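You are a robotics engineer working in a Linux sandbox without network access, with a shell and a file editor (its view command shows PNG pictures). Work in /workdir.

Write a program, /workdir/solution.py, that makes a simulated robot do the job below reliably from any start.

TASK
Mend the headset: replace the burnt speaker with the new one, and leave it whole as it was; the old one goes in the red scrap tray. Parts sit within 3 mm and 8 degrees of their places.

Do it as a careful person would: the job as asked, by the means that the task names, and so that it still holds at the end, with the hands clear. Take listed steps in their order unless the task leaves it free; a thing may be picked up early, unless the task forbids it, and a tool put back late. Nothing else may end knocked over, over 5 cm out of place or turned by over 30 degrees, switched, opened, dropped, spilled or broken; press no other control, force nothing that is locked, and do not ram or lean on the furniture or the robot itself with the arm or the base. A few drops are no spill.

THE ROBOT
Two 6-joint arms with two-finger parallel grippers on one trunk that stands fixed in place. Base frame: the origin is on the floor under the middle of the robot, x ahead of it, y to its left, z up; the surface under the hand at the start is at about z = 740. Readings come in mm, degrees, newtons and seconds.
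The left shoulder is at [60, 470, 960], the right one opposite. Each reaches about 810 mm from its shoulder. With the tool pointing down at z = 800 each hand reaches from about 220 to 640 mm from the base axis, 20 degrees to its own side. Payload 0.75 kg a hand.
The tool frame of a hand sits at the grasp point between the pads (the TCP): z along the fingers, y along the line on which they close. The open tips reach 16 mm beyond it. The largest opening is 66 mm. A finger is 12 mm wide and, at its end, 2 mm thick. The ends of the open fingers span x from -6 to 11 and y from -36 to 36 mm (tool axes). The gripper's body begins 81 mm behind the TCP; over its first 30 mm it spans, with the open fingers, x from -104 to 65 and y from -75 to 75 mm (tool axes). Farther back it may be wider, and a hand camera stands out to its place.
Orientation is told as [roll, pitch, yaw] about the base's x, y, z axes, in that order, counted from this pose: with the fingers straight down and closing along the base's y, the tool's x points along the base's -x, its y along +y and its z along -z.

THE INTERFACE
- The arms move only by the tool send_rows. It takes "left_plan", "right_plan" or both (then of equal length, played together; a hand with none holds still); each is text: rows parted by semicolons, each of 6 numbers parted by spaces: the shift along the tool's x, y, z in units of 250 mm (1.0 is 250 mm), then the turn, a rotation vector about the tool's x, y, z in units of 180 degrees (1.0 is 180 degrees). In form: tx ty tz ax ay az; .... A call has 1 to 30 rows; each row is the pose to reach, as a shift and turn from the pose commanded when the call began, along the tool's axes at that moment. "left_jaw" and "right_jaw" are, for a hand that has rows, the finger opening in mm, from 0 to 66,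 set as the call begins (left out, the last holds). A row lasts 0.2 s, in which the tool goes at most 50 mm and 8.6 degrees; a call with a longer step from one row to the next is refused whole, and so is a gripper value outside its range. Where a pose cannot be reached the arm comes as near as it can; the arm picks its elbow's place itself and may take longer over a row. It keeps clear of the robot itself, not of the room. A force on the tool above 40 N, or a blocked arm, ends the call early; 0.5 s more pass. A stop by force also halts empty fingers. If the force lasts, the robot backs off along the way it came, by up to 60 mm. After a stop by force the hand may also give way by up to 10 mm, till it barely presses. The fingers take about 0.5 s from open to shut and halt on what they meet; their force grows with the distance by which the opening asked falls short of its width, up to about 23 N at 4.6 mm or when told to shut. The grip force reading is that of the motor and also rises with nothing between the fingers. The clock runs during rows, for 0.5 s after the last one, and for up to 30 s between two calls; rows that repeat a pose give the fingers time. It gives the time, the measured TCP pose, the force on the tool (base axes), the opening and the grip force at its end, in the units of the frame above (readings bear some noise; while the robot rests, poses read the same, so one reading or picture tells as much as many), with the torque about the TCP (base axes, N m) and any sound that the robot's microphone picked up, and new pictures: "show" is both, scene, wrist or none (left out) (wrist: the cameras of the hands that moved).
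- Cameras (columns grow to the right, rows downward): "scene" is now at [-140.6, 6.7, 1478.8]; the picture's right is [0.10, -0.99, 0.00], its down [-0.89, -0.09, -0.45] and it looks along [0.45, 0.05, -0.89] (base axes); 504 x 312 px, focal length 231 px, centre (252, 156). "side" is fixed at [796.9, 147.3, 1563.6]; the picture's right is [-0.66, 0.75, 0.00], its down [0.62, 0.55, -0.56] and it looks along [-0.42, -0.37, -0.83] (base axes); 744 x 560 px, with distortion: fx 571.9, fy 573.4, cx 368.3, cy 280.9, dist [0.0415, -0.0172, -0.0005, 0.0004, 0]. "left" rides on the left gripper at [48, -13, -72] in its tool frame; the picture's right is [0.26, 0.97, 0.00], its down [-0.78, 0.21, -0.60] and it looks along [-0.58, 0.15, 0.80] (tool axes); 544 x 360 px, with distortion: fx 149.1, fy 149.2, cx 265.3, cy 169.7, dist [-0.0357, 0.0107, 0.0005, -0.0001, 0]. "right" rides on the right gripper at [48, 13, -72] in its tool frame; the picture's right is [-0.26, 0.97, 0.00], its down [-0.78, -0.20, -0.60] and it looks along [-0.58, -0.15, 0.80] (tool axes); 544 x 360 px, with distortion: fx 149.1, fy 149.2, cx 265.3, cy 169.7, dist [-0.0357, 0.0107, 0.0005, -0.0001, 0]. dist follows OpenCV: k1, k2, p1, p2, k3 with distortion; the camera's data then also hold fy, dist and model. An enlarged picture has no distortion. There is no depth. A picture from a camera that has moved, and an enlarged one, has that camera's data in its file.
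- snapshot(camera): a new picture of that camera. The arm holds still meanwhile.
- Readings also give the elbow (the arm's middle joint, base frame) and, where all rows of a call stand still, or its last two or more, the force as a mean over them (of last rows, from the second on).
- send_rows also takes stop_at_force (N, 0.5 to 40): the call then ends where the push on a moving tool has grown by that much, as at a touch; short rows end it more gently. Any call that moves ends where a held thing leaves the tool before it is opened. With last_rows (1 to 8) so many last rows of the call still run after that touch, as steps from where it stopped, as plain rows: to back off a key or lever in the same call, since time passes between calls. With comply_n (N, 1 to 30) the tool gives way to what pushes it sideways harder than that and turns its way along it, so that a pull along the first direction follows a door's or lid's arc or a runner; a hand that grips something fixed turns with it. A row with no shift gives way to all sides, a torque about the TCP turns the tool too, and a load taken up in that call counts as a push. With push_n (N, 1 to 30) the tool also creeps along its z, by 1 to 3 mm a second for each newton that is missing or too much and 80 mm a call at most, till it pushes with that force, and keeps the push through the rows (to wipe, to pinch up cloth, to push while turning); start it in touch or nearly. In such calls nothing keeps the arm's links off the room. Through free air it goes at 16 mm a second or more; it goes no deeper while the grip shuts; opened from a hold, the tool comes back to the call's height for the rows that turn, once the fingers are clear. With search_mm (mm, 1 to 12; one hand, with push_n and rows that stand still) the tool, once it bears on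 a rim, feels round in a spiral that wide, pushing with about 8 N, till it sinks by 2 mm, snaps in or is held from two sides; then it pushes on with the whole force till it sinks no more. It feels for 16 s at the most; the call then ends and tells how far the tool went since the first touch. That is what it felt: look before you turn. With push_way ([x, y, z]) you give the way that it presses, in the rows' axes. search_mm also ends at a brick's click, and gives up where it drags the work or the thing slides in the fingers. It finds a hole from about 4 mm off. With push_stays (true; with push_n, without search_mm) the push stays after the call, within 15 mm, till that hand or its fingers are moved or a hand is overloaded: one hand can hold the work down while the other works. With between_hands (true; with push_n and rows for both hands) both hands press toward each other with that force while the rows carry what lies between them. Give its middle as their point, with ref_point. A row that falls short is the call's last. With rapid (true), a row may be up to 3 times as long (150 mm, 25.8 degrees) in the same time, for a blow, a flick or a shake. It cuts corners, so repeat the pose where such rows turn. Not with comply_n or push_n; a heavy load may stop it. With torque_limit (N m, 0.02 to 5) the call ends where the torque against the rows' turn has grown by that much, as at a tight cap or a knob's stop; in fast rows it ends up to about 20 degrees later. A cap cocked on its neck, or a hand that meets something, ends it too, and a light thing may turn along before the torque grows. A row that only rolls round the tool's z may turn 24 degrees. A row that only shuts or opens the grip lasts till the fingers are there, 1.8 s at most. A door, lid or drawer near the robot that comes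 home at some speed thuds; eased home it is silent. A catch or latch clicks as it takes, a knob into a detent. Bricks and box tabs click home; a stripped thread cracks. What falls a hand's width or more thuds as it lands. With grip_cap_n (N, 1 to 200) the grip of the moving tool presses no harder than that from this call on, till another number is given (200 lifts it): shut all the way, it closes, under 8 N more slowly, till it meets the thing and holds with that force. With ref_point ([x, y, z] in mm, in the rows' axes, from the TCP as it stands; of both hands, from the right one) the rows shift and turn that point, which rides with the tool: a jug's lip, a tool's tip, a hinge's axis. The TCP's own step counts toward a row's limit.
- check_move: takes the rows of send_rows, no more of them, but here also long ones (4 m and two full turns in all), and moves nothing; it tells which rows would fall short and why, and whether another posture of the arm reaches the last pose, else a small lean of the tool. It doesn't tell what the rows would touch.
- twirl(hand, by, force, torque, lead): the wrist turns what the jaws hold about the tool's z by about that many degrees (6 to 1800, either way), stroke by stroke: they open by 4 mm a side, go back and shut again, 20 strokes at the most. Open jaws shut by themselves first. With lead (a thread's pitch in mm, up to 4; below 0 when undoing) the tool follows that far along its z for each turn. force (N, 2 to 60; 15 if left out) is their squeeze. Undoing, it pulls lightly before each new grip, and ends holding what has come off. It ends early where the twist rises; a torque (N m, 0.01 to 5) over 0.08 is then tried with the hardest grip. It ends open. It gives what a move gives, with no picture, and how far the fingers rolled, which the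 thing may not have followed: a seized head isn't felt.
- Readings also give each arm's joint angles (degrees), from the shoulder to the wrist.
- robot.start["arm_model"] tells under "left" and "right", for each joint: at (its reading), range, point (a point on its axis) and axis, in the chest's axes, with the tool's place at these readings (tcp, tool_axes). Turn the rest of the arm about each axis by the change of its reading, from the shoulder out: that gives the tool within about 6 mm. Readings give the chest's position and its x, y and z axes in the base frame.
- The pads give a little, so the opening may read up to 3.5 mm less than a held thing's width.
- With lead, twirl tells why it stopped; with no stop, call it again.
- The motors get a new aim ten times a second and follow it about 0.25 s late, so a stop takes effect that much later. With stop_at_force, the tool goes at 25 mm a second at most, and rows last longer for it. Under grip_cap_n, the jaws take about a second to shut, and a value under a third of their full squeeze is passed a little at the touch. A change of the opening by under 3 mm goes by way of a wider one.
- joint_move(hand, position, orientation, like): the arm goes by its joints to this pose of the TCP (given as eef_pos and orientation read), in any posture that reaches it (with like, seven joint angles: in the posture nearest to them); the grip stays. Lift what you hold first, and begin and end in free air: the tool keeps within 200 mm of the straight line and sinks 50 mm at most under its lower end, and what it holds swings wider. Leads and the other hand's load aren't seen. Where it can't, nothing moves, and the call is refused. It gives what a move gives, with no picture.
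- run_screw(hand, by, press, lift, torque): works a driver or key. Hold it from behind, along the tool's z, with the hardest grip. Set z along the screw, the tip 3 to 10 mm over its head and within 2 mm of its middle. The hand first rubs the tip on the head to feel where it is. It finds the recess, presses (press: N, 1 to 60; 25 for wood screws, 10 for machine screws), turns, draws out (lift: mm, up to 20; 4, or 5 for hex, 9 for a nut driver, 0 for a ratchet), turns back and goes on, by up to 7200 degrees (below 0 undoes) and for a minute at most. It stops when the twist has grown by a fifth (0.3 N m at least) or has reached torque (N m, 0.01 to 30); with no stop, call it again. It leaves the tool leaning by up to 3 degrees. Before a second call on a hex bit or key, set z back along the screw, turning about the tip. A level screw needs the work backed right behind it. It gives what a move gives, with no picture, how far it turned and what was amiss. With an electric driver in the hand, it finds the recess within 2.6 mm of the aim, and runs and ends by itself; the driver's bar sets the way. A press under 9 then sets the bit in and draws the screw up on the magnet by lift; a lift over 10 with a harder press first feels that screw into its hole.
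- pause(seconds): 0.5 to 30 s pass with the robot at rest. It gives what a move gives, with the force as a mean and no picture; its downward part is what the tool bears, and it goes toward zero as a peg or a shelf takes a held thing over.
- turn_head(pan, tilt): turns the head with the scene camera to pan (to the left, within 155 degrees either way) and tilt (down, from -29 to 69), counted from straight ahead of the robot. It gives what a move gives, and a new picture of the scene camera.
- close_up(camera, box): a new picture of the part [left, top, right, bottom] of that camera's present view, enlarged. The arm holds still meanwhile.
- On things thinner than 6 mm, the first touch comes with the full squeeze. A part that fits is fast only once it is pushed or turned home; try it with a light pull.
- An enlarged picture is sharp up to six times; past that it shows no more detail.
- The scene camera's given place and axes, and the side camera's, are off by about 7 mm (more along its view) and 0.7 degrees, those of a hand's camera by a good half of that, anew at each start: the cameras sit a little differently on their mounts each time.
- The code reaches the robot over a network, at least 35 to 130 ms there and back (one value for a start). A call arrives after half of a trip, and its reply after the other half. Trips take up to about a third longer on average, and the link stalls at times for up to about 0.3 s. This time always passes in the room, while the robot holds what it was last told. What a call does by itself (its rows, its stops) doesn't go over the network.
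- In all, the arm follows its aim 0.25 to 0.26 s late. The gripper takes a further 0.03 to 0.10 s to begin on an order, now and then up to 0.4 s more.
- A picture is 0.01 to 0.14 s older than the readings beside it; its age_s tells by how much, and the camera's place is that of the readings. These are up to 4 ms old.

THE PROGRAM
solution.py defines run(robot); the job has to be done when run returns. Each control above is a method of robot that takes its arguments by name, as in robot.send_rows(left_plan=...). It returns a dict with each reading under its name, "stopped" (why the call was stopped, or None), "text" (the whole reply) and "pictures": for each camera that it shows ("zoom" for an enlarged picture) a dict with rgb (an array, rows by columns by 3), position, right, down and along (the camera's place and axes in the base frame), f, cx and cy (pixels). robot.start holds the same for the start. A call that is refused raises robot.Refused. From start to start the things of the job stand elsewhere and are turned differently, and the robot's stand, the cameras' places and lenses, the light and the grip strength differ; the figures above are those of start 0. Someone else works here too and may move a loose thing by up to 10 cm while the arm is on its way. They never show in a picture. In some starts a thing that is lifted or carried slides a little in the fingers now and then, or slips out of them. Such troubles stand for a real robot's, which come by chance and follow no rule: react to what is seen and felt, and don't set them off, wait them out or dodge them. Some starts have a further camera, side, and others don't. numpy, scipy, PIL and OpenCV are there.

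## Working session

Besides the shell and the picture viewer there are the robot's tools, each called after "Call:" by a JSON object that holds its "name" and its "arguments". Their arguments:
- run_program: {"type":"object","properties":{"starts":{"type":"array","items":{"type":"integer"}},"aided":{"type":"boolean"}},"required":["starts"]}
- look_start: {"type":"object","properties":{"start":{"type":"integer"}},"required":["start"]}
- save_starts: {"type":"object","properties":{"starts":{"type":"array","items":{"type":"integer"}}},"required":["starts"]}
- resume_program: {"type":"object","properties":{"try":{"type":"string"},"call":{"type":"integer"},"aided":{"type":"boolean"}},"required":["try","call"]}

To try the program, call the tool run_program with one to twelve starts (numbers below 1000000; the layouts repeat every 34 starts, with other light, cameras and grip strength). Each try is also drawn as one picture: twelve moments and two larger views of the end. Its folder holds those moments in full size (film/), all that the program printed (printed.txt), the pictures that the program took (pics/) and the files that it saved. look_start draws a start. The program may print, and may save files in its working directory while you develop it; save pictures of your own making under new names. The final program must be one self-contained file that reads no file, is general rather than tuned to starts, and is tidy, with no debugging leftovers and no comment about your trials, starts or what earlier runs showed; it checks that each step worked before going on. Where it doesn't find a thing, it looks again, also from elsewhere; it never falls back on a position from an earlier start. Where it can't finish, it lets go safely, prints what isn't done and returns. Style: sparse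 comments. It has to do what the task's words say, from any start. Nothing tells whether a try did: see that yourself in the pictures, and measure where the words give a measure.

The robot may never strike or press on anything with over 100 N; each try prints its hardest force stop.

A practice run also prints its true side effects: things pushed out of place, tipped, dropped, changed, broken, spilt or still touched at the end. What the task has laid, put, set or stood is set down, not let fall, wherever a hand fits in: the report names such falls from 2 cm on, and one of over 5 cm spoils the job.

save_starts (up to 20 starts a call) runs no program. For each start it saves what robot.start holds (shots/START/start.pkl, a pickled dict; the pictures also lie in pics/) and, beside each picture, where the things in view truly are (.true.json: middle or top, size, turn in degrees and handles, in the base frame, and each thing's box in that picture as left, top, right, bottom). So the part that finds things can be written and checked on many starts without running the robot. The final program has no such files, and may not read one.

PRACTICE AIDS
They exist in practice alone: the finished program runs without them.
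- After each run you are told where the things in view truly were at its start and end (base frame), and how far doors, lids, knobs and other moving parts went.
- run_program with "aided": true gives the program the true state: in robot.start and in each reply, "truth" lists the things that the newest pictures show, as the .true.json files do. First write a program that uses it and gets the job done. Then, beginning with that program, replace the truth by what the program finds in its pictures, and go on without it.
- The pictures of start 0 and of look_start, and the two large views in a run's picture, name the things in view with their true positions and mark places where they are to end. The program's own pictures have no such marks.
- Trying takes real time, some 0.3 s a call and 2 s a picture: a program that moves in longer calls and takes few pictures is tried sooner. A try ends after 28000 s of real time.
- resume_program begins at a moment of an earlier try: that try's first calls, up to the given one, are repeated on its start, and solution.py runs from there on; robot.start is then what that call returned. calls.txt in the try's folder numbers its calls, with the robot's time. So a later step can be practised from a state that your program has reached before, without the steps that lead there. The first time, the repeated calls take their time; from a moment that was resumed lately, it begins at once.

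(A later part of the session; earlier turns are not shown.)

```bash
cd /workdir && cat src/f_job.py
```

```text
# ---------------------------------------------------------------- the job

# How far (mm and degrees) a known thing may seem off after a long move, and after a short one.
WIDE, NARROW = vec(3, 3, 3, 2, 2, 2.5), vec(.8, .8, .8, .5, .5, .6)
STAND_OFF = 20.
STEEP = 48.


class Lost(Trouble):
    def __str__(self):
        return 'a part is not in the fingers, or not where it was thought to be'


class Job:
    def __init__(self, robot):
        self.robot = robot
        self.hands = [Hand(robot, side) for side in ('left', 'right')]
        self.cup, self.rack = Pose(UP * CUP_Z, np.eye(3)), Pose(RACK, np.eye(3))
        self.pad = Part('ear pad', PAD, 44, 26, 13 * UP, 13, 16, 32, 2, snaps=True, tone=-1, fair=.4, good=.63)
        self.screen = Part('dust screen', SCREEN, 27.5, 7, 10 * UP, 6, 55, 66, -1.8, snaps=True, hue=RED)
        self.pins = [Part('pin', PIN, 4.5, 19, corner + 2.5 * UP, 9.7, 9, 18, 3.7, snaps=True, spins=True,
                          tone=1, fair=.58, good=.93, within=.6)
                     for corner in CORNERS]
        self.plate = Part('plate', PLATE, 39, 12, 6 * UP, 10.5, 51, 62, 0, turns=(0, -60, 60), within=.6, hue=INDIGO)
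        self.gasket = Part('gasket', GASKET, 23, 7, 7 * UP, 4.5, 46, 57, -1.5, ahead=.9, hue=ORANGE)
        self.old = Part('burnt speaker', SPEAKER, 20, 14, UP, 6, 40, 51, 1.2, spins=True, tone=-1)
        self.new = Part('new speaker', SPEAKER, 20, 14, UP, 6, 40, 51, 1.2, spins=True, tone=1)
        self.new.where = 'unknown'
        for pin in self.pins:
            pin.forms = [pin.like(shape=LYING_PIN, height=9, hold=-3.7, snaps=False, spins=False, lie=0,
                                  turns=range(0, 360, 30)),
                         pin.like(shape=FLIPPED_PIN, height=9, hold=-2, snaps=False)]
        self.parts = [self.pad, self.screen, *self.pins, self.plate, self.gasket, self.old, self.new]
        self.head = self.head_turn = self.tray = self.holding = self.held = self.last_place = None
        self.slots, self.perch, self.searches = {}, vec(1, 1, 14), 0
        self.approach, self.misses = None, []

    # ------------------------------------------------------------ what is where

    def seat(self, part):
        return shifted(self.cup, part.seat)

    def slot(self, pin):
        return shifted(self.rack, RACK_HOLES[self.slots[pin]])

    def things(self, but=None):
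        blocks = [(*self.cup.p[:2], 41.5, self.cup.p[2])]
        if self.tray is not None:
            blocks += [(*(self.tray + 50 * u)[:2], 9, self.tray[2] + 16) for u in SPOKES[::3]]
        for part in self.parts:
            if part is self.plate and part is not but:
                x, y, _, top = part.block()
                blocks += [(x, y, 25.5, top), (x, y, 39, top - 9.5)]
            elif part is not but and part.where not in ('unknown', 'upset'):
                blocks.append(part.block())
        return np.r_[HEADSET, blocks]

    def blocks(self, but=None):
        return np.r_[self.things(but), RACK_BLOCKS]

    def tops(self, P, radius):
        blocks = self.blocks()
        return blocks[np.linalg.norm(blocks[:, :2] - P[:2], axis=1) < blocks[:, 2] + radius, 3]

    def look(self, hand, afresh=False):
        """Let the hand learn where it is; if in doubt, first from higher up, where it sees more."""
        def look():
            return hand.look(self.things(self.holding), self.holding and self.holding.rim(self.held))
        view, (p, R) = look(), hand.pose()
        if (afresh or hand.agree < AGREED) and p[2] < 850:
            hand.go(vec(*p[:2], 880), R, straight=True)
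            look()
            self.rack = Pose(RACK + UP, np.eye(3))
            self.set_cup(Pose(UP * (CUP_Z + 2), np.eye(3)))
            hand.go(p + 10 * UP, R)
            view = look()
        return view

    def set_cup(self, pose):
        self.cup = pose
        for part in self.parts:
            if part.where in ('cup', 'rack'):
                part.pose = self.seat(part) if part.where == 'cup' else self.slot(part)

    def see_cup(self, view, doubt, front=()):
        """Measure the cup by its face, or by the plate on it."""
        front = list(front)
        for part in self.parts:
            if part.where == 'cup' and part is not self.plate:
                front.append((part.shape[:2] if part in self.pins else part.shape, part.pose))
            elif part.where == 'cup':
                pose, share = fit(PLATE, view, part.pose, doubt, front)
                pose = shifted(pose, -part.seat)
                break
        else:
            pose, share = fit(CUP, view, self.cup, doubt, front)
        if share > .5:
            self.set_cup(pose)
        return share > .5

    def see_cradle(self, view, front):
        pose, share = fit(CRADLE, view, Pose(self.cup.p - self.perch, np.eye(3)), (2.5, 2.5, 2.5, .4, .4, .1),
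                          [*front, (CUP_BODY, self.cup)])
        return pose.p if share > .6 else None

    def track_cup(self, view, _, front):
        """Under a wide part the cup is hidden, but the cradle in which it lies is not."""
        cradle = self.see_cradle(view, front)
        if cradle is not None:
            self.set_cup(Pose(cradle + self.perch, self.cup.R))
        return cradle is not None

    def see_rack(self, view, doubt, front=()):
        pins = [pin for pin in self.pins if pin.where == 'rack']
        shape = pin_heads(RACK_HOLES[[self.slots[pin] for pin in pins]]) + RACK_TOP
        pose, share = fit(shape, view, self.rack, doubt * vec(.7, 1, .7, .4, .4, .4), front)
        if share > .5:
            self.rack = pose
            for pin in pins:
                pin.pose = self.slot(pin)
        return share > .5

    def hole_filled(self, view, pin):
        middle = self.slot(pin).p
        hole, around = (np.median(sample(view.rgb[..., 0], view.project(middle + SPOKES * r))) for r in (1, 3.9))
        return hole > .65 * around

    def rests(self, part, P):
        """The ways in which a part may lie about there: on the cup, against it or beside it; a pin, on anything."""
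        if part.radius < 5:
            tops = np.sort(np.r_[ground(P + 20 * SPOKES[::18]), self.tops(P, 20)])
            for top in tops[np.diff(tops, prepend=0) > 4]:
                yield Pose(vec(P[0], P[1], top + part.height / 2), np.eye(3))
            return
        away = (P - self.cup.p) * (1, 1, 0)
        top = max([other.block()[3] for other in self.parts if other.where == 'cup'] + [self.cup.p[2]])
        if norm(away) < 45:
            for sunk in (0, 8):
                yield Pose(vec(P[0], P[1], top + part.height / 2 - sunk), np.eye(3))
        if 35 < norm(away) < 45 + part.radius:
            yield Pose(vec(P[0], P[1], (top + BOARD_Z + part.height) / 2), rot(np.cross(UP, unit(away)) * 22))
        if norm(away) > 25 + part.radius:
            yield from resting(P, part.height)

    def perches(self, part, P):
        """The ways in which a part may lie aslant on other things about there."""
        for z in np.arange(BOARD_Z + 9, min(self.tops(P, part.radius).max(initial=0), 782) + 6, 10):
            for tilt in (0 * UP, *13 * SPOKES[::12], *24 * SPOKES[::9]):
                yield Pose(vec(P[0], P[1], z + part.height / 2), rot(tilt))

    def plausible(self, part, view, pose):
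        """Whether that is no other thing: it stands free of its likes, in plain view, and has the part's tone."""
        others = np.array([HEADSET[1]] + [other.block() for other in self.parts if other is not part and (
            other.where in ('loose', 'rack') or other.where == 'cup' and other.radius == part.radius)])
        others = others[:1] if part.hue else others[(others[:, 2] < 5) | (part.radius > 5)]
        apart = np.linalg.norm(others[:, :2] - pose.p[:2], axis=1)
        if part.radius < 5:
            tops = view.project(others[:, [0, 1, 3]] - 4.5 * UP)
            apart = np.linalg.norm(tops - view.project(pose.p), axis=1) / view.scale(pose.p)
        plain = view.shows(view.project(part.rim(pose))).mean() > .6 and toned(part, view, pose)[0]
        return (apart > .6 * (others[:, 2] + part.radius)).all() and (plain or part.where != 'unknown')

    def match(self, part, view, near):
        """Fit a loose part whose tilt and turn are not well known; gives the share of its edges found, and its pose."""
        guesses = [near]
        for p, R in self.rests(part, near.p):
            guesses.append(Pose(view.on_plane(view.project(near.p), p[2])[0], R @ rot([0, 0, level(near.R)[1]])))
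        best = 0, near
        for guess in itertools.chain(*zip(*map(part.turned, guesses))):
            pose, share = fit(part.shape, view, guess, part.doubt(4))
            share -= angle_between(pose.R[:, 2], guess.R[:, 2]) / 250
            if share > best[0] + .02 and self.plausible(part, view, pose):
                best = share, pose
            if best[0] > part.good:
                break
        return best

    def identify(self, part, view):
        share, pose = self.match(part, view, part.pose)
        if share > part.fair:
            part.pose = pose
        return share > part.fair

    def hunt(self, forms, view, zoom, middle, half, ways):
        """Search a view for these forms of a part, and check the likeliest places in enlarged pictures."""
        found, tried, results = [], [], [(forms[0].fair, None, None)]
        for form in forms:
            turn = rot([0, 0, level(form.pose.R)[1]])
            poses = [Pose(p, R @ turn) for cell in grid(half, (40, 40))
                     for p, R in ways(form, np.r_[cell + middle[:2], 0])]
            found += [(share, pose) for pose, share in search(form, view, poses)
                      if share > .35 and self.plausible(form, view, pose)]
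        for _, pose in sorted(found, key=lambda result: -result[0]):
            if len(tried) < 4 and all(norm(view.project(pose.p) - uv) > 15 * view.scale(pose.p) for uv in tried):
                tried.append(view.project(pose.p))
                close = zoom(forms[0].rim(pose, 12))
                results += [(*self.match(form, close, pose), form) for form in forms]
                if max(result[0] for result in results) > forms[0].good - .08:
                    break
        _, pose, form = max(results, key=lambda result: result[0])
        if form:
            form.pose, form.where = pose, 'loose'
        return form

    def in_cup(self, hand, pin):
        """Whether a loose pin stands in its hole of the cup."""
        view = hand.zoom(pin.rim(self.seat(pin), 26))
        self.see_cup(view, WIDE)
        pose, share = fit(PIN[:2], view, shifted(self.seat(pin), 4 * UP), (.8, .8, 3.5, 6, 6, .1))
        if share > .62 and toned(pin, view, pose)[0]:
            pin.where, pin.pose = 'loose', pose
            return True
        return False

    def in_hole(self, hand, view, pin):
        """Whether a lost pin stands in its hole, in the rack or in the cup."""
        pin.where, pin.pose = 'rack', self.slot(pin)
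        if view.shows(view.project(pin.pose.p)) and self.measure(hand, pin):
            return True
        pin.where = 'unknown'
        return view.shows(view.project(self.seat(pin).p)) and self.in_cup(hand, pin)

    def head_zoom(self, P):
        view = View(self.robot.close_up(camera='scene', box=self.head.box(P))['pictures']['zoom'], self.head.gain)
        return view.at(self.head.p, self.head_turn @ view.R)

    def overviews(self, head=True):
        """Pictures of the whole workplace with a way to enlarge them: from the head, then from the hands."""
        self.withdraw()
        for y in (-200, 110) * head:
            yield self.head_zoom(vec(-25, y, BOARD_Z) + SPOKES * (160, 200, 0)), self.head_zoom
        for hand, y in zip(self.hands[::-1] * 2, (-270, 190, -100, 30)):
            self.travel(hand, self.station(hand, vec(-20, y, 0)))
            yield self.look(hand), hand.zoom

    def locate(self, part, hand=None):
        """Find the part, right way up or upset: first about its last place, each time from elsewhere."""
        forms, is_pin = [part, *part.forms], part in self.pins

        def found(*field):
            form = self.hunt(forms, *field)
            if form:
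                part.where, part.upset = 'loose' if form is part else 'upset', form
            return form
        for form in forms:
            form.where = 'unknown'
        for k in range(4 * bool(hand)):
            self.searches += 1
            self.travel(hand, self.station(hand, self.last_place + 35 * heading(137 * self.searches), 835))
            view = self.look(hand)
            if is_pin and self.in_hole(hand, view, part):
                return
            for ways in [self.rests] + [self.perches] * (k > 0 and not is_pin):
                if found(view, hand.zoom, self.last_place, (120, 120), ways):
                    return
        if not any(found(*view, vec(-10, -40, 0), (200, 360), self.rests) for view in self.overviews(not is_pin)):
            raise Trouble('the %s is nowhere to be seen' % part.name)

    def locate_tray(self):
        for view, _ in self.overviews():
            tray, _ = find_tray(view, (0, -40), (200, 400))
            if tray is not None:
                self.tray = tray
                return
        raise Trouble('the scrap tray is nowhere to be seen')

    def survey(self):
        self.withdraw()
        for pan, tilt in ((0, 60), (0, 50), (15, 55), (-15, 55), (0, 40)):
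            view = View(self.robot.turn_head(pan=pan, tilt=tilt)['pictures']['scene'])
            found = find_board(view)
            if found:
                break
        else:
            raise Trouble('the board with the headset is nowhere to be seen')
        board, self.head = found
        self.head_turn = self.head.R @ view.R.T
        for hand in self.hands:
            hand.board = board
        self.locate_tray()
        self.locate(self.new)

    # ------------------------------------------------------------ moving about

    def station(self, hand, P, z=860):
        """A pose high over this place."""
        arm = (P - hand.shoulder()) * (1, 1, 0)
        return Pose((hand.shoulder() + unit(arm) * min(norm(arm), 1400 - z)) * (1, 1, 0) + z * UP, tool(bearing(arm)))

    def withdraw(self, but=None):
        for hand, side in zip(self.hands, (1, -1)):
            if hand.out and hand is not but:
                p, R = hand.pose()
                if p[2] < 850:
                    hand.go(vec(p[0], p[1], 850), R, straight=True)
                hand.go(*compose(inverse(hand.board), Pose(vec(300, side * 430, 930), tool(-15 * side))))
                hand.out = False

    def enter(self, hand, P):
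        """Bring a hand from its rest to the board, and let it learn where it is."""
        self.withdraw(but=hand)
        hand.out = True
        for x, y in ((0, 0), (-50, 0), (30, 60), (30, -60)):
            if not hand.known:
                hand.go(*self.station(hand, vec(x, y, 0), 920))
                if hand.calibrate():
                    self.look(hand)
< truncated lines 310-670 >
..., part.pose = where, goal_of(part)
        self.release(hand, part)
        return True

    def press(self, hand, part):
        """Press a part home with the fingertips."""
        R = hand.pose().R
        p = shifted(self.seat(part), UP * part.height / 2).p - R @ vec(4.5 * np.sign(-R[2, 0]), 0, 0)
        over = Pose(p + 9 * UP, R)
        self.stand_off(hand, over)
        hand.grip({self.pad: 66, self.screen: 30}.get(part, 0))
        self.close_in(hand, lambda: over, .8)
        self.lower(hand, p[2])
        self.work(hand, Pose(p - 4 * UP, R), -1, 24 if part in self.pins else 16)
        self.rise(hand, [6, 18])
        hand.grip(part.opening)

    def secure(self, hand, part):
        """Press a part till its catch takes; tells whether that was the last thing heard."""
        def fast():
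            return sounds.rfind('snap') > sounds.rfind('pop')
        sounds = hand.heard
        # The pad's catch may let go as the hand eases off, so the pad is pressed till it stays silent.
        for _ in range(4):
            if fast() and part is not self.pad:
                break
            self.press(hand, part)
            sounds += hand.heard
            if not hand.heard:
                break
        return fast()

    def seated(self, hand, part, slack, fast=False):
        """Whether the part is fast, or a close picture shows it in its place; if not, it counts as loose."""
        view = hand.zoom(part.rim(margin=26 if part in self.pins else max(52 - part.radius, 12)))
        part.where = 'loose'
        shape = PIN[:2] if part in self.pins else PAD_ON_CUP if part is self.pad else part.shape
        part.pose, share = fit(shape, view, part.pose, (1.5, 1.5, 2.5, 4, 4, 3 if part is self.plate else .1))
        front = [(shape, part.pose)]
        if part.radius > 30:
            self.track_cup(view, WIDE, front)
        elif any(self.see_cup(view, doubt, front) for doubt in (2 * NARROW, WIDE)):
            cradle = self.see_cradle(view, front)
            if cradle is not None:
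                self.perch = self.cup.p - cradle
        p, R = compose(inverse(self.seat(part)), part.pose)
        aside = norm(p[:2]) + (.5 + .5 * abs(wrap(level(R)[1], 90))) * (part is self.plate)
        fits = (share > .4 and aside < 2 + slack and p[2] < 1.5 + slack + part.snaps
                and angle_between(R[:, 2], UP) < 2.5 + slack + 4 * part.snaps)
        # Pad and screen look the same whether they are fast or not.
        if fast or fits and (part not in (self.pad, self.screen) or slack > .5):
            part.where = 'cup'
            self.set_cup(shifted(part.pose, -part.seat) if part is self.plate else self.cup)
        return part.where == 'cup'

    def inspect(self, part):
        hand = self.plan(part, self.seat(part)).hand or self.hands[0]
        self.travel(hand, self.station(hand, self.cup.p, 805))
        hand.grip(66)
        self.look(hand)
        return self.seated(hand, part, .3)

    # ------------------------------------------------------------ the steps

    def carry(self, part, goal_of, finish):
        """Take a part and finish with it, finding it again wherever it gets lost."""
        self.last_place, troubles = part.pose.p, 0
        for attempt in range(24):
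            try:
                if part.where == 'upset':
                    self.right(part)
                    if part.where == 'rack' and finish == self.to_rack:
                        return
                elif finish(*self.pick(part, lambda goal=goal_of(): self.plan(part, goal))):
                    return
            except Lost:
                self.recover(part, attempt)
            except Trouble:
                troubles += 1
                if troubles > 5:
                    raise
                self.park()
                self.recover(part, attempt)
        raise Trouble('the %s does not stay in the fingers or in its place' % part.name)

    def park(self):
        """Set down what is held, on a free place."""
        for hand in self.hands:
            if hand.out and self.holding:
                with contextlib.suppress(Lost):
                    self.rise(hand, [10])
                    self.set_down(hand, self.parking(self.holding, [hand]))

    def recover(self, part, attempt):
        """Get the hand clear and look for the part again."""
        stays = part.where in ('cup', 'rack') and (self.holding or attempt % 2 == 0)
        self.misses += [self.approach] * bool(self.approach)
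        opening, self.holding = (self.holding or part).opening, None
        hand = min(self.hands, key=lambda hand: (not hand.out, norm(hand.shoulder() - self.last_place)))
        # Empty fingers stay shut till they are clear, lest they open inside a ring.
        if 2 < hand.gap < opening - 4:
            hand.grip(opening)
        p, R = hand.pose()
        hand.go(vec(p[0], p[1], max(p[2], 835)), R, straight=True)
        hand.grip(66)
        if stays:
            part.pose = self.seat(part) if part.where == 'cup' else self.slot(part)
            self.look(hand)
        else:
            self.locate(part, hand)

    def topple(self, pin):
        """Bring a pin that stands on its head to a free place, and push it over."""
        goal = self.parking(pin, room=32)
        hand, goal = self.pick(pin, lambda: self.plan(pin, goal))
        self.set_down(hand, goal)
        hand.glide(-10 * UP)
        for _ in range(3):
            hand.glide(8 * hand.pose().R[:, 1])
        raise Lost

    def sweep(self, pin):
        """Push a lying pin that the fingers cannot get round away from what it lies against."""
        def poke():
            return pin.like(pose=Pose(pin.pose.p - 3 * away, rot(15 * np.cross(UP, away))),
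                            width=0, opening=0, hold=0, lie=None)

        def over():
            return compose(Pose(poke().pose.p + 8 * UP, poke().pose.R), inverse(held))
        blocks = self.blocks()
        room = np.linalg.norm((pin.pose.p + 25 * SPOKES)[:, None, :2] - blocks[:, :2], axis=-1) - blocks[:, 2]
        away = SPOKES[(room.min(1) - 14 * abs(SPOKES @ pin.pose.R[:, 0])).argmax()]
        _, hand, held, _ = self.plan(poke(), poke().pose)
        if hand is None:
            raise Trouble('no hand gets at the pin')
        self.stand_off(hand, over())
        self.look(hand)
        self.measure(hand, pin)
        hand.grip(0)
        self.close_in(hand, over, 1.2)
        self.lower(hand, over().p[2] - 11)
        for _ in range(4):
            hand.glide(6 * away)
        raise Lost

    def right(self, part):
        """Turn an upset part the right way up, or else lay it where that can be done."""
        upset = part.upset
        if upset.shape is FLIPPED_PIN:
            self.topple(upset)
        options = [(self.plan_swing(part, upset).cost, None, None)]
        forms = [upset] + [upset.like(width=19, opening=36, lie=90)] * (part in self.pins)
        for hands in (self.hands[:1], self.hands[1:], self.hands) * bool(options[0][0] > 10):
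            for yaw in range(0, 360, 40):
                goal = Pose(self.parking(upset, hands, 30).p, rot([0, 0, yaw]))
                after = min(self.plan_swing(part, upset.like(pose=goal)).cost, 40)
                options += [(self.plan(form, goal).cost + after + form.width / 3, form, goal) for form in forms]
        cost, form, goal = min(options, key=lambda option: option[0])
        if cost > 80 and part in self.pins:
            self.sweep(upset)
        if form:
            self.set_down(*self.pick(form, lambda: self.plan(form, goal)))
            upset.pose = form.pose
            return
        hand, _ = self.pick(upset, lambda: self.plan_swing(part, upset))
        self.holding, self.held, part.where = part, compose(self.held, LAID), 'hand'
        self.to_rack(hand)

    def swing_up(self, hand):
        """Stand the held pin up: the board's far edge holds its tip while the hand draws back."""
        def look():
            self.see_held(hand, hand.zoom(self.holding.rim(margin=8)))
            return shifted(self.held, -9.5 * UP)
        edge = BOARD_MIDDLE + (BOARD_SIZE[0] / 2, 245 if hand.side == 'left' else -240, -3)
        R = tool(0, np.clip(self.swivel() - 42, 24, 36))
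        self.stand_off(hand, Pose(edge + (18, 0, 12), R))
        self.look(hand)
        start = Pose(edge + (7, 0, 0) - R @ look().p, R)
        self.close_in(hand, lambda: start, 1.5)
        hand.grip(0, 3)
        for _ in range(26):
            tip = compose(hand.pose(), look()).p
            if self.swivel() < 27 or tip[0] < edge[0] - 8:
                break
            hand.glide(vec(-1.5, 0, np.clip((edge - tip)[2], -1, 2)))
        hand.grip(0, 25)
        hand.go(hand.pose().p + (4, 0, 0), R)
        self.rise(hand, [22])
        look()
        if not -5 < self.swivel() < 42:
            self.set_down(hand, self.parking(self.holding, [hand]))
            raise Lost

    def parking(self, part, hands=None, room=24):
        """A free place on the board that these hands reach well; if none are given, the hand that reaches the part."""
        spots = grid((BOARD_SIZE / 2 - max(part.radius, 20) - 8) // 10 * 10, (10, 10)) + BOARD_MIDDLE[:2]
        blocks = np.r_[self.blocks(part), [(0, 0, 50, 0), (*LABEL[:2], 25, 0), (*RACK[:2] - (0, 40), 40, 0),
                                           (*RACK[:2] + (0, 40), 40, 0), (*self.tray[:2], 62, 0)]]
        free = (np.linalg.norm(spots[:, None] - blocks[:, :2], axis=-1) - blocks[:, 2]).min(1) - part.radius

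        def far(hand, P):
            return ((np.linalg.norm(P - hand.shoulder()[:2], axis=-1) - 530 + 15 * (room - 24)).clip(0) / 30) ** 2
        if hands:
            cost = sum(far(hand, spots) for hand in hands)
        else:
            cost = np.min([far(hand, part.pose.p[:2]) + far(hand, spots) for hand in self.hands], 0)
        origin, axes = self.hands[0].board
        cost = cost + ((BEAM_X + 115 - origin[0] - spots @ axes[0, :2]).clip(0) / 20) ** 2
        best = spots[(cost + np.linalg.norm(spots, axis=1) / 60 + ((room - free).clip(0) / 3) ** 2).argmin()]
        return Pose(vec(*best, BOARD_Z + part.height / 2), rot([0, 0, level(part.pose.R)[1]]))

    def lay_aside(self, part):
        def finish(hand, goal):
            self.set_down(hand, goal)
            return True
        self.carry(part, lambda: self.parking(part), finish)

    def rack_pins(self):
        costs = np.zeros((4, 4))
        for k, pin in enumerate(self.pins):
            blocks = self.blocks(pin)
            here = efforts(self.hands, pin, pin.pose, blocks)
            for hole in range(4):
                self.slots[pin] = hole
                there = efforts(self.hands, pin, self.slot(pin), blocks)
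                costs[k, hole] = (here.min(-1) + there.min(-1)).min()
        order = min(itertools.permutations(range(4)), key=lambda holes: (costs[range(4), holes] ** 2).sum())
        self.slots = dict(zip(self.pins, order))
        for pin in self.pins:
            self.carry(pin, lambda: self.slot(pin), self.to_rack)

    def to_rack(self, hand, goal=None):
        def facing():
            turn = bearing(self.slot(pin).p - hand.shoulder()) - bearing(-hand.pose().R[:, 0])
            return Pose(self.slot(pin).p, rot([0, 0, level(pin.pose.R)[1] + turn]))
        pin = self.holding
        inside = self.swivel() <= STEEP and self.insert(hand, goal or facing(), 'rack')
        if not inside and self.swivel() > STEEP:
            self.swing_up(hand)
            inside = self.insert(hand, facing(), 'rack')
        if not inside:
            self.set_down(hand, self.parking(pin, [hand]))
        if not inside or not self.measure(hand, pin):
            pin.where = 'loose'
            raise Lost
        return True

    def scrap(self, part):
        def goal_of():
            return Pose(self.tray + UP * part.height / 2, np.eye(3))

        def finish(hand, goal):
            for _ in range(3):
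                self.travel(hand, compose(Pose(goal_of().p + 35 * UP, goal.R), inverse(self.held)))
                tray, _ = find_tray(self.look(hand), self.tray[:2], (130, 130))
                if tray is None:
                    raise Trouble('the scrap tray is gone')
                moved_by, self.tray = norm(tray - self.tray), tray
                if moved_by < 12:
                    break
            self.set_down(hand, Pose(goal_of().p, goal.R))
            return norm((part.pose.p - self.tray)[:2]) < 28
        self.carry(part, goal_of, finish)

    def put_back(self, part):
        def finish(hand, goal):
            if self.insert(hand, goal, 'cup'):
                self.seated(hand, part, .2 * attempt, part.snaps and self.secure(hand, part))
            elif part in self.pins:
                self.to_rack(hand)
            else:
                self.set_down(hand, self.parking(part, [hand]))
            return True
        for attempt in range(6):
            self.carry(part, lambda: self.seat(part), finish)
            if part.where == 'cup':
                return
            if part is self.plate or part is self.gasket and attempt:
                self.clear_cup(part)
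            elif part.where == 'rack' and all(pin.where == 'rack' for pin in self.pins):
                self.clear_cup(self.plate)
                self.put_back(self.plate)
        raise Trouble('the %s does not go into its place' % part.name)

    def clear_cup(self, part):
        """Lay the part aside, and see to it that the one under it sits right."""
        if norm((part.pose.p - self.cup.p)[:2]) < 45 + part.radius:
            self.lay_aside(part)
        under = self.gasket if part is self.plate else self.new
        if not self.inspect(under):
            self.put_back(under)

    def steps(self):
        yield 'find the headset, the tray and the new speaker', self.survey
        for part in (self.pad, self.screen):
            yield 'take off the ' + part.name, lambda part=part: self.lay_aside(part)
        yield 'pull the pins', self.rack_pins
        for part in (self.plate, self.gasket):
            yield 'take off the ' + part.name, lambda part=part: self.lay_aside(part)
        yield 'put the burnt speaker in the tray', lambda: self.scrap(self.old)
        for part in (self.new, self.gasket, self.plate, *self.pins[::-1], self.screen, self.pad):
            yield 'fit the ' + part.name, lambda part=part: self.put_back(part)

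    def let_go(self):
        with contextlib.suppress(Trouble):
            self.park()
        for hand in self.hands:
            if hand.out and self.holding:
                hand.grip(60)
        try:
            self.withdraw()
        except Trouble as trouble:
            print('The hand is not clear: %s.' % trouble)


def run(robot):
    job = Job(robot)
    steps = list(job.steps())
    try:
        while steps:
            steps[0][1]()
            steps.pop(0)
    except Trouble as trouble:
        print('Stopped: %s. Not done: %s.' % (trouble, '; '.join(name for name, _ in steps)))
    job.let_go()
```

```bash
cd /workdir && sed -n 308,672p src/f_job.py
```

```text
                if hand.calibrate():
                    self.look(hand)
        if not hand.known:
            raise Trouble('the %s hand does not see the board' % hand.side)
        hand.go(*self.station(hand, P))
        self.look(hand)

    def check_hold(self, hand):
        part = self.holding
        if part:
            part.pose = compose(hand.pose(), self.held)
            self.last_place = part.pose.p
            if hand.dropped or hand.gap < .5 * part.width:
                raise Lost

    def travel(self, hand, pose):
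        """Go there over whatever lies between, no higher than need be."""
        if not hand.out:
            self.enter(hand, pose.p)
        start, q = hand.pose(), hand.reach(*pose)
        if norm((pose.p - start.p)[:2]) > 10 or norm(rotvec(pose.R @ start.R.T)) > 12:
            count = int(max(norm(pose.p - start.p) / 160, abs(q - hand.q).max() / 70)) + 1
            path = [hand.pose(hand.q + (q - hand.q) * t) for t in np.linspace(0, 1, 6 * count + 1)]
            points = hand_points(hand.gap)
            if self.holding:
                points = np.r_[points, self.holding.rim(self.held)]
            P = np.concatenate([points @ R.T + p * (1, 1, 0) for p, R in path])
            blocks = self.blocks(self.holding)
            near = np.linalg.norm(P[:, None, :2] - blocks[:, :2], axis=-1) < blocks[:, 2] + 10
            z = (np.where(near, blocks[:, 3], BOARD_Z + 19).max(1) - P[:, 2]).max() + 13
            if start.p[2] < z - 3:
                self.rise(hand, [z - start.p[2]])
            for p, R in path[6::6]:
                hand.go(vec(*p[:2], max(z, pose.p[2], min(p[2], z + 25))), R)
                self.check_hold(hand)
        if norm(hand.pose().p - pose.p) > 3:
            hand.go(*pose)
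            self.check_hold(hand)

    def stand_off(self, hand, pose):
        self.travel(hand, Pose(pose.p + STAND_OFF * hand.slant(*pose), pose.R))

    def close_in(self, hand, target, within, judge=lambda: True):
        """Come down on the target from the stand-off till it is met, as long as judge sees and measures it."""
        def miss():
            (p, R), now = target(), hand.pose(hand.landed)
            lead = shifted(self.held, -UP * self.holding.height / 2).p if self.holding else 0 * UP
            return p + (R - now.R) @ lead - now.p, norm(rotvec(R @ now.R.T))
        slant, hand.heard = hand.slant(*target()), ''
        for attempt in range(8):
            step, turn = miss()
            if norm((step + STAND_OFF * slant) * (1, 1, .5)) > 2 or turn > 1:
                hand.go(target().p + STAND_OFF * slant, target().R)
            hand.go(target().p + 11 * slant, target().R)
            if hand.reply['stopped'] and not self.holding:
                raise Lost
            seen = judge()
            if seen and miss()[1] > 2.5 and attempt < 2:
                continue
            if seen:
                for height in (5, 0):
                    hand.glide(miss()[0] + height * slant)
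                seen = judge()
            if seen and norm(miss()[0][:2]) < within * (1 + attempt / 4) or attempt and not seen:
                break
        self.check_hold(hand)
        return seen

    def lower(self, hand, z, step=4, most=4):
        """Go on straight down to that height, or till the hand is held up by most; gives what is left to go."""
        due, led = hand.pose(hand.landed).p[2], 0
        soft = np.clip(norm((hand.pose().p - hand.shoulder())[:2]) / 560, .5, 1)
        while True:
            left, lag = hand.pose().p[2] - z, hand.pose().p[2] - due
            if left < .8 or lag > most * soft or 'snap' in hand.heard:
                break
            drop = max(left / np.ceil(left / step / soft), 1.2)
            lead = 1.15 * (lag + drop) * (lag > 2.2 * soft)
            hand.glide((led - lead) * hand.give() - drop * UP, loaded=lead + led > 0)
            due, led = due - drop, lead
        self.check_hold(hand)
        return left

    def rise(self, hand, heights):
        p, R = hand.pose()
        for height in heights:
            stuck = hand.go(p + height * UP, R, straight=True)[2] < -11
            self.check_hold(hand)
            if stuck and self.holding and hand.pose().p[2] < p[2] + 10:
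                raise Lost

    def work(self, hand, pose, way, limit):
        """Pull (way 1) or push (-1) toward the pose, ever harder, till it is reached or a catch gives."""
        force = 1.
        while force < limit:
            z = hand.pose().p[2]
            if ('pop' if way > 0 else 'snap') in hand.heard or (z - pose.p[2]) * way > -.5:
                break
            miss = hand.go(vec(*pose.p[:2], z + 1.8 * way), pose.R, force=-way * force)
            force = max(0, force - way * miss[2])
            self.check_hold(hand)
        hand.go(vec(*pose.p[:2], hand.pose().p[2]), pose.R, force=0)
        return force < limit or ('pop' if way > 0 else 'snap') in hand.heard

    # ------------------------------------------------------------ taking and putting

    def plan(self, part, goal):
        here, there = (efforts(self.hands, part, pose, self.blocks(part)) for pose in (part.pose, goal))
        for hand, yaw in self.misses[1:]:
            here[self.hands.index(hand)] += 3 * np.exp(-(wrap(YAWS - yaw) / 30) ** 2)
        return choose(self.hands, part, goal, here + askew(part, 180), there)

    def plan_swing(self, part, upset):
        """A grip with the tips leaning back, from which the upset part can be swung up."""
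        here = efforts(self.hands, upset, upset.pose, self.blocks()) + askew(upset, 360)
        leans = np.degrees(np.arcsin(holds(upset)[1][:, :1, 0, 2]))
        there = ((leans + 20).clip(0) / 6) ** 2 + 0 * here
        if part in self.pins:
            there += efforts(self.hands, part, self.slot(part), self.blocks()).min((1, 2), keepdims=True)
        return choose(self.hands, upset, upset.pose, here, there - there.min())

    def measure(self, hand, part, doubt=WIDE):
        """Fit the part where it should be, in a close picture."""
        if part.where == 'rack':
            view = hand.zoom(part.rim(margin=26))
            return self.see_rack(view, doubt) and self.hole_filled(view, part)
        if part.where != 'cup':
            in_hole = part in self.pins and norm((part.pose.p - self.seat(part).p)[:2]) < 5 and self.in_cup(hand, part)
            return in_hole or self.identify(part, hand.zoom(part.rim(margin=12)))
        view = hand.zoom(part.rim(margin=26 if part in self.pins else max(48 - part.radius, 12)))
        if part is self.pad:
            pose, share = fit(PAD_ON_CUP, view, part.pose, doubt * (1, 1, 1, 1, 1, .1))
            if share > .45:
                self.set_cup(Pose(shifted(pose, -part.seat).p, self.cup.R))
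            return share > .45
        seen = self.see_cup(view, doubt)
        if part is self.plate:
            return seen
        if part in self.pins:
            pose, share = fit(PIN[1:2], view, part.pose, (.6, .6, 1.8 if part.tugs else .4, 1, 1, .1))
        else:
            pose, share = fit(part.shape, view, part.pose, (2, 2, 2, 1.5, 1.5, .1))
        if share > .4:
            part.pose = Pose(pose.p, part.pose.R)
        return share > .4 and (seen or part not in self.pins)

    def pick(self, part, plan):
        """Take the part as planned and draw it clear; gives the hand and the part's goal."""
        def over():
            p, R = compose(part.pose, inverse(grip.held))
            return Pose(vec(p[0], p[1], part.block()[3] + 3.5), R)
        for _ in range(5):
            grip, before = plan(), part.pose
            hand = grip.hand
            if hand is None or grip.cost > 150:
                raise Trouble('no hand gets at the %s' % part.name)
            self.approach = hand, bearing(-over().R[:, 0])
            self.stand_off(hand, over())
            if abs(hand.gap - part.opening) > 2:
                hand.grip(part.opening)
            self.look(hand)
            if not self.measure(hand, part):
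                raise Lost
            if norm(part.pose.p - before.p) < 9 and norm(rotvec(part.pose.R @ before.R.T)) < 7:
                break
        if part.radius > 5:
            self.close_in(hand, over, 1.2)
        elif not self.close_in(hand, over, .9, lambda: self.measure(hand, part, NARROW) or self.measure(hand, part)):
            raise Lost
        # The pad is held best with the inner finger down on the screen.
        deeper = 3 * (part is self.pad and norm((part.pose.p - self.cup.p)[:2]) < 10) + (part.lie is not None)
        if self.lower(hand, compose(part.pose, inverse(grip.held)).p[2] - deeper) > 2.5 + deeper:
            raise Lost
        if part in self.pins and self.measure(hand, part, 2 * NARROW):
            if abs(compose(inverse(hand.pose()), part.pose).p - grip.held.p)[0] > 2.2:
                raise Lost
        if part in self.pins:
            # A pin in its hole cannot give way, so the hand must centre itself on it first.
            hand.grip(0, 6)
        hand.grip(0, 25 if part.snaps else 15, 7)
        if not part.width - 4 < hand.gap < part.width + 3:
            raise Lost
        self.approach, self.misses = None, []
        self.holding, loose = part, part.where == 'loose'
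        self.held = compose(inverse(hand.pose()), part.pose)
        caught = part.snaps and norm(part.pose.p - self.seat(part).p) < 7
        if caught or part.where == 'rack':
            p, R = hand.pose()
            # A hard pull cocks the part, so a fresh grip is tried before a harder pull.
            part.tugs += caught
            if not self.work(hand, Pose(p + (20 if caught else 10) * UP, R), 1, np.clip(6 + 3 * part.tugs, 11, 20)):
                hand.go(p + UP, R, straight=True)
                raise Lost
            heights = [5]
        else:
            heights = [8] if loose else [4, 9, 15]
        part.where = 'hand'
        self.rise(hand, heights)
        return hand, grip.goal

    def release(self, hand, part):
        self.holding = None
        hand.grip(part.opening - 3)
        self.rise(hand, [5, part.height / 2 - part.hold + 14])

    def see_held(self, hand, view):
        """Measure how the part sits in the fingers."""
        part, local = self.holding, view.within(hand.pose())
        if part in self.pins:
            # A pin stays midway between the fingers, but it slides and swivels there.
            local.free = np.ones_like(local.free)
            for hull in FINGER:
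                local.cover(on_finger(hull, np.sign(local.p[1]), hand.gap), 1)
            p, R = shifted(self.held, PIN_GRIP * UP)
            x = unit(np.cross((0, 1, 0), R[:, 2]))
            grip = Pose(p * (1, 0, 1), np.c_[x, (0, 1, 0), np.cross(x, (0, 1, 0))])
            local = local.within(grip)
            near, far = vec(.5, .25, 1.2, 1, 7, .1), vec(2.5, .25, 3, 1, 14, .1)
            held, share = settle(HELD_PIN, local, HERE, near, np.zeros(6))
            for doubt, grain in ((near, (.5, 1, .6, 90, 2, 90)), (far, (.8, 1, .8, 90, 3.5, 90))):
                if share < .85:
                    other = fit(HELD_PIN, local, HERE, doubt, grain=grain)
                    held, share = other if other[1] > share + .1 else (held, share)
            held = shifted(compose(grip, held), -PIN_GRIP * UP)
            held = Pose(held.p, swing(R[:, 2], held.R[:, 2]) @ R)
        else:
            turn = 1.5 if part is self.plate else .1
            held, share = fit(part.shape, local, self.held, (1.5, 1, 1.5, 2, 3, turn))
            if share < (.55 if part is self.pad else .75):
                held, share = max((held, share), fit(part.shape, local, self.held, (4, 2, 4, 4, 10, 3 * turn)),
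                                  key=lambda result: result[1])
        if share > .4:
            self.held = held
        self.check_hold(hand)

    def swivel(self):
        """How far the hand must lean for the held pin to be upright."""
        return bearing(-self.held.R[[2, 0], 2])

    def aim(self, hand, goal):
        """The pose of the hand that puts the held part on the goal, upright as far as the arm can."""
        part = self.holding
        R = goal.R if part is self.plate else swing(part.pose.R[:, 2], goal.R[:, 2]) @ part.pose.R
        foot = UP * part.height / 2
        for share in (1, .7, .4, 0):
            turned = rot(share * rotvec(R @ part.pose.R.T)) @ part.pose.R
            pose = compose(Pose(goal.p + (turned - R) @ foot, turned), inverse(self.held))
            if hand.solve(pose.p + (STAND_OFF + part.depth) * hand.slant(*pose), pose.R) is not None:
                break
        return pose

    def set_down(self, hand, goal):
        def above():
            return compose(Pose(goal.p + 20 * UP, goal.R), inverse(self.held))
        part = self.holding
        if self.swivel() > STEEP and part in self.pins or not hand.reaches(*above()):
            goal = Pose(goal.p, self.station(hand, goal.p).R @ self.held.R)
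        self.travel(hand, above())
        self.look(hand)
        self.see_held(hand, hand.zoom(part.rim(margin=8)))
        p, R = self.aim(hand, goal)
        hand.heard = ''
        for height in (17, 10):
            hand.go(p + height * hand.slant(p, R), R)
            self.check_hold(hand)
        hand.glide(p + 5 * UP - hand.pose().p)
        self.lower(hand, p[2] - 7)
        hand.glide(.3 * UP)
        part.pose, part.where = Pose(part.pose.p, goal.R), 'loose'
        self.release(hand, part)
        if not self.measure(hand, part):
            raise Lost

    def ease(self, hand, goal):
        """Turn a held pin about its axis if the arm then reaches the goal better; tells whether it did."""
        p, R = self.aim(hand, goal)
        angles = np.arange(-6, 7) * 10.
        turns = np.array([[rot([0, 0, angle]) for angle in angles]])
        p, R = goal.p + turns @ (p - goal.p), turns @ R
        cost = (strain(hand, p, R) + crowding(self.holding, p, R, self.blocks(self.holding)))[0] + abs(angles) / 20
        if cost.min() < cost[6] - 2:
            self.stand_off(hand, Pose(p[0, cost.argmin()] + 13 * UP, R[0, cost.argmin()]))
        return cost.min() < cost[6] - 2

    def insert(self, hand, goal, where):
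        """Put the held part into the cup or the rack; tells whether it went in, and was let go."""
        part, is_pin = self.holding, self.holding in self.pins
        goal_of, see = (self.slot, self.see_rack) if where == 'rack' else (
            self.seat, self.track_cup if part.radius > 30 else self.see_cup)
        catch = part.snaps and where == 'cup'
        clear = UP * (part.depth + 3)

        def judge(doubt=NARROW):
            """See the part and its goal in one picture."""
            self.check_hold(hand)
            view = hand.zoom(np.r_[part.rim(margin=4), part.rim(goal_of(part), 21 if is_pin else 51 - part.radius)])
            self.see_held(hand, view)
            return any(see(view, d, [(part.shape, part.pose)]) for d in (doubt, WIDE))

        def over():
            p, R = self.aim(hand, goal_of(part))
            return Pose(p + clear, R)

        def off():
            judge()
            return shifted(part.pose, -UP * part.height / 3).p - shifted(goal_of(part), -UP * part.height / 3).p

        def find_goal(*afresh):
            for high in afresh:
                self.look(hand, high)
                if judge(WIDE):
                    return
            raise Trouble('the %s is not to be seen in its place' % where)

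        self.stand_off(hand, compose(Pose(goal.p + clear, goal.R), inverse(self.held)))
        find_goal(False, True)
        if where == 'rack' and self.ease(hand, goal_of(part)):
            find_goal(False, True)
        for attempt in range(12 if is_pin else 6 if part is self.plate else 3):
            if attempt:
                self.rise(hand, [part.depth, part.depth + STAND_OFF])
                judge(2 * NARROW)
            if is_pin and self.swivel() > STEEP:
                return False
            # Later tries aim a little around the place that the pictures give.
            yaw = bearing(-hand.pose().R[:, 0])
            clear[:2] = (part.ahead * heading(yaw) + .5 * attempt ** .5 * heading(yaw + 43 + 137 * attempt))[:2]
            if not self.close_in(hand, over, part.within, judge):
                find_goal(True)
                if not self.close_in(hand, over, part.within, judge):
                    raise Trouble('the %s gets out of sight' % where)
            home = Pose(vec(*hand.pose(hand.landed).p[:2], (over().p - clear)[2]), hand.pose().R)
            if part is self.plate:
                self.lower(hand, home.p[2] + 1, 3, 3)
            else:
                short = self.lower(hand, home.p[2] - 1.5, 3, 6.5 if is_pin else 4) - 1.5
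            if 'snap' in hand.heard or part is self.pad:
                break
            if is_pin:
                # Held deep, a pin is in once the fingertips touch down.
                tips = hand.pose().p[2] - 5 * abs(home.R[2, 0]) - goal_of(part).p[2]
                inside = short < (6.5 if catch else 4) or short < 7 and tips < 2
            else:
                miss = off()
                inside = miss[2] < (part.depth - 2 if catch else 4 if part is self.plate else 2) and norm(miss[:2]) < 2.5
            if inside and catch:
                self.work(hand, Pose(home.p - 4 * UP, home.R), -1, 12)
                if is_pin and attempt < 4 and 'snap' not in hand.heard:
                    inside = hand.pose().p[2] - home.p[2] < 1.5
            if inside:
                break
        else:
            if is_pin or part is self.plate:
                self.rise(hand, [part.depth, part.depth + 10])
                return False
        for _ in range(3 * (part is self.plate)):
            if norm(miss[:2]) > .55:
                hand.glide(-.8 * miss * (1, 1, 0))
                miss = off()
        if part is self.gasket and angle_between(part.pose.R[:, 2], self.cup.R[:, 2]) > 4:
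            # It rides on the speaker's rim, and drops over it once it is moved toward its high side.
            hand.glide(1.3 * unit((self.cup.R - part.pose.R)[:, 2] * (1, 1, 0)))
        part.where, part.pose = where, goal_of(part)
        self.release(hand, part)
        return True
```

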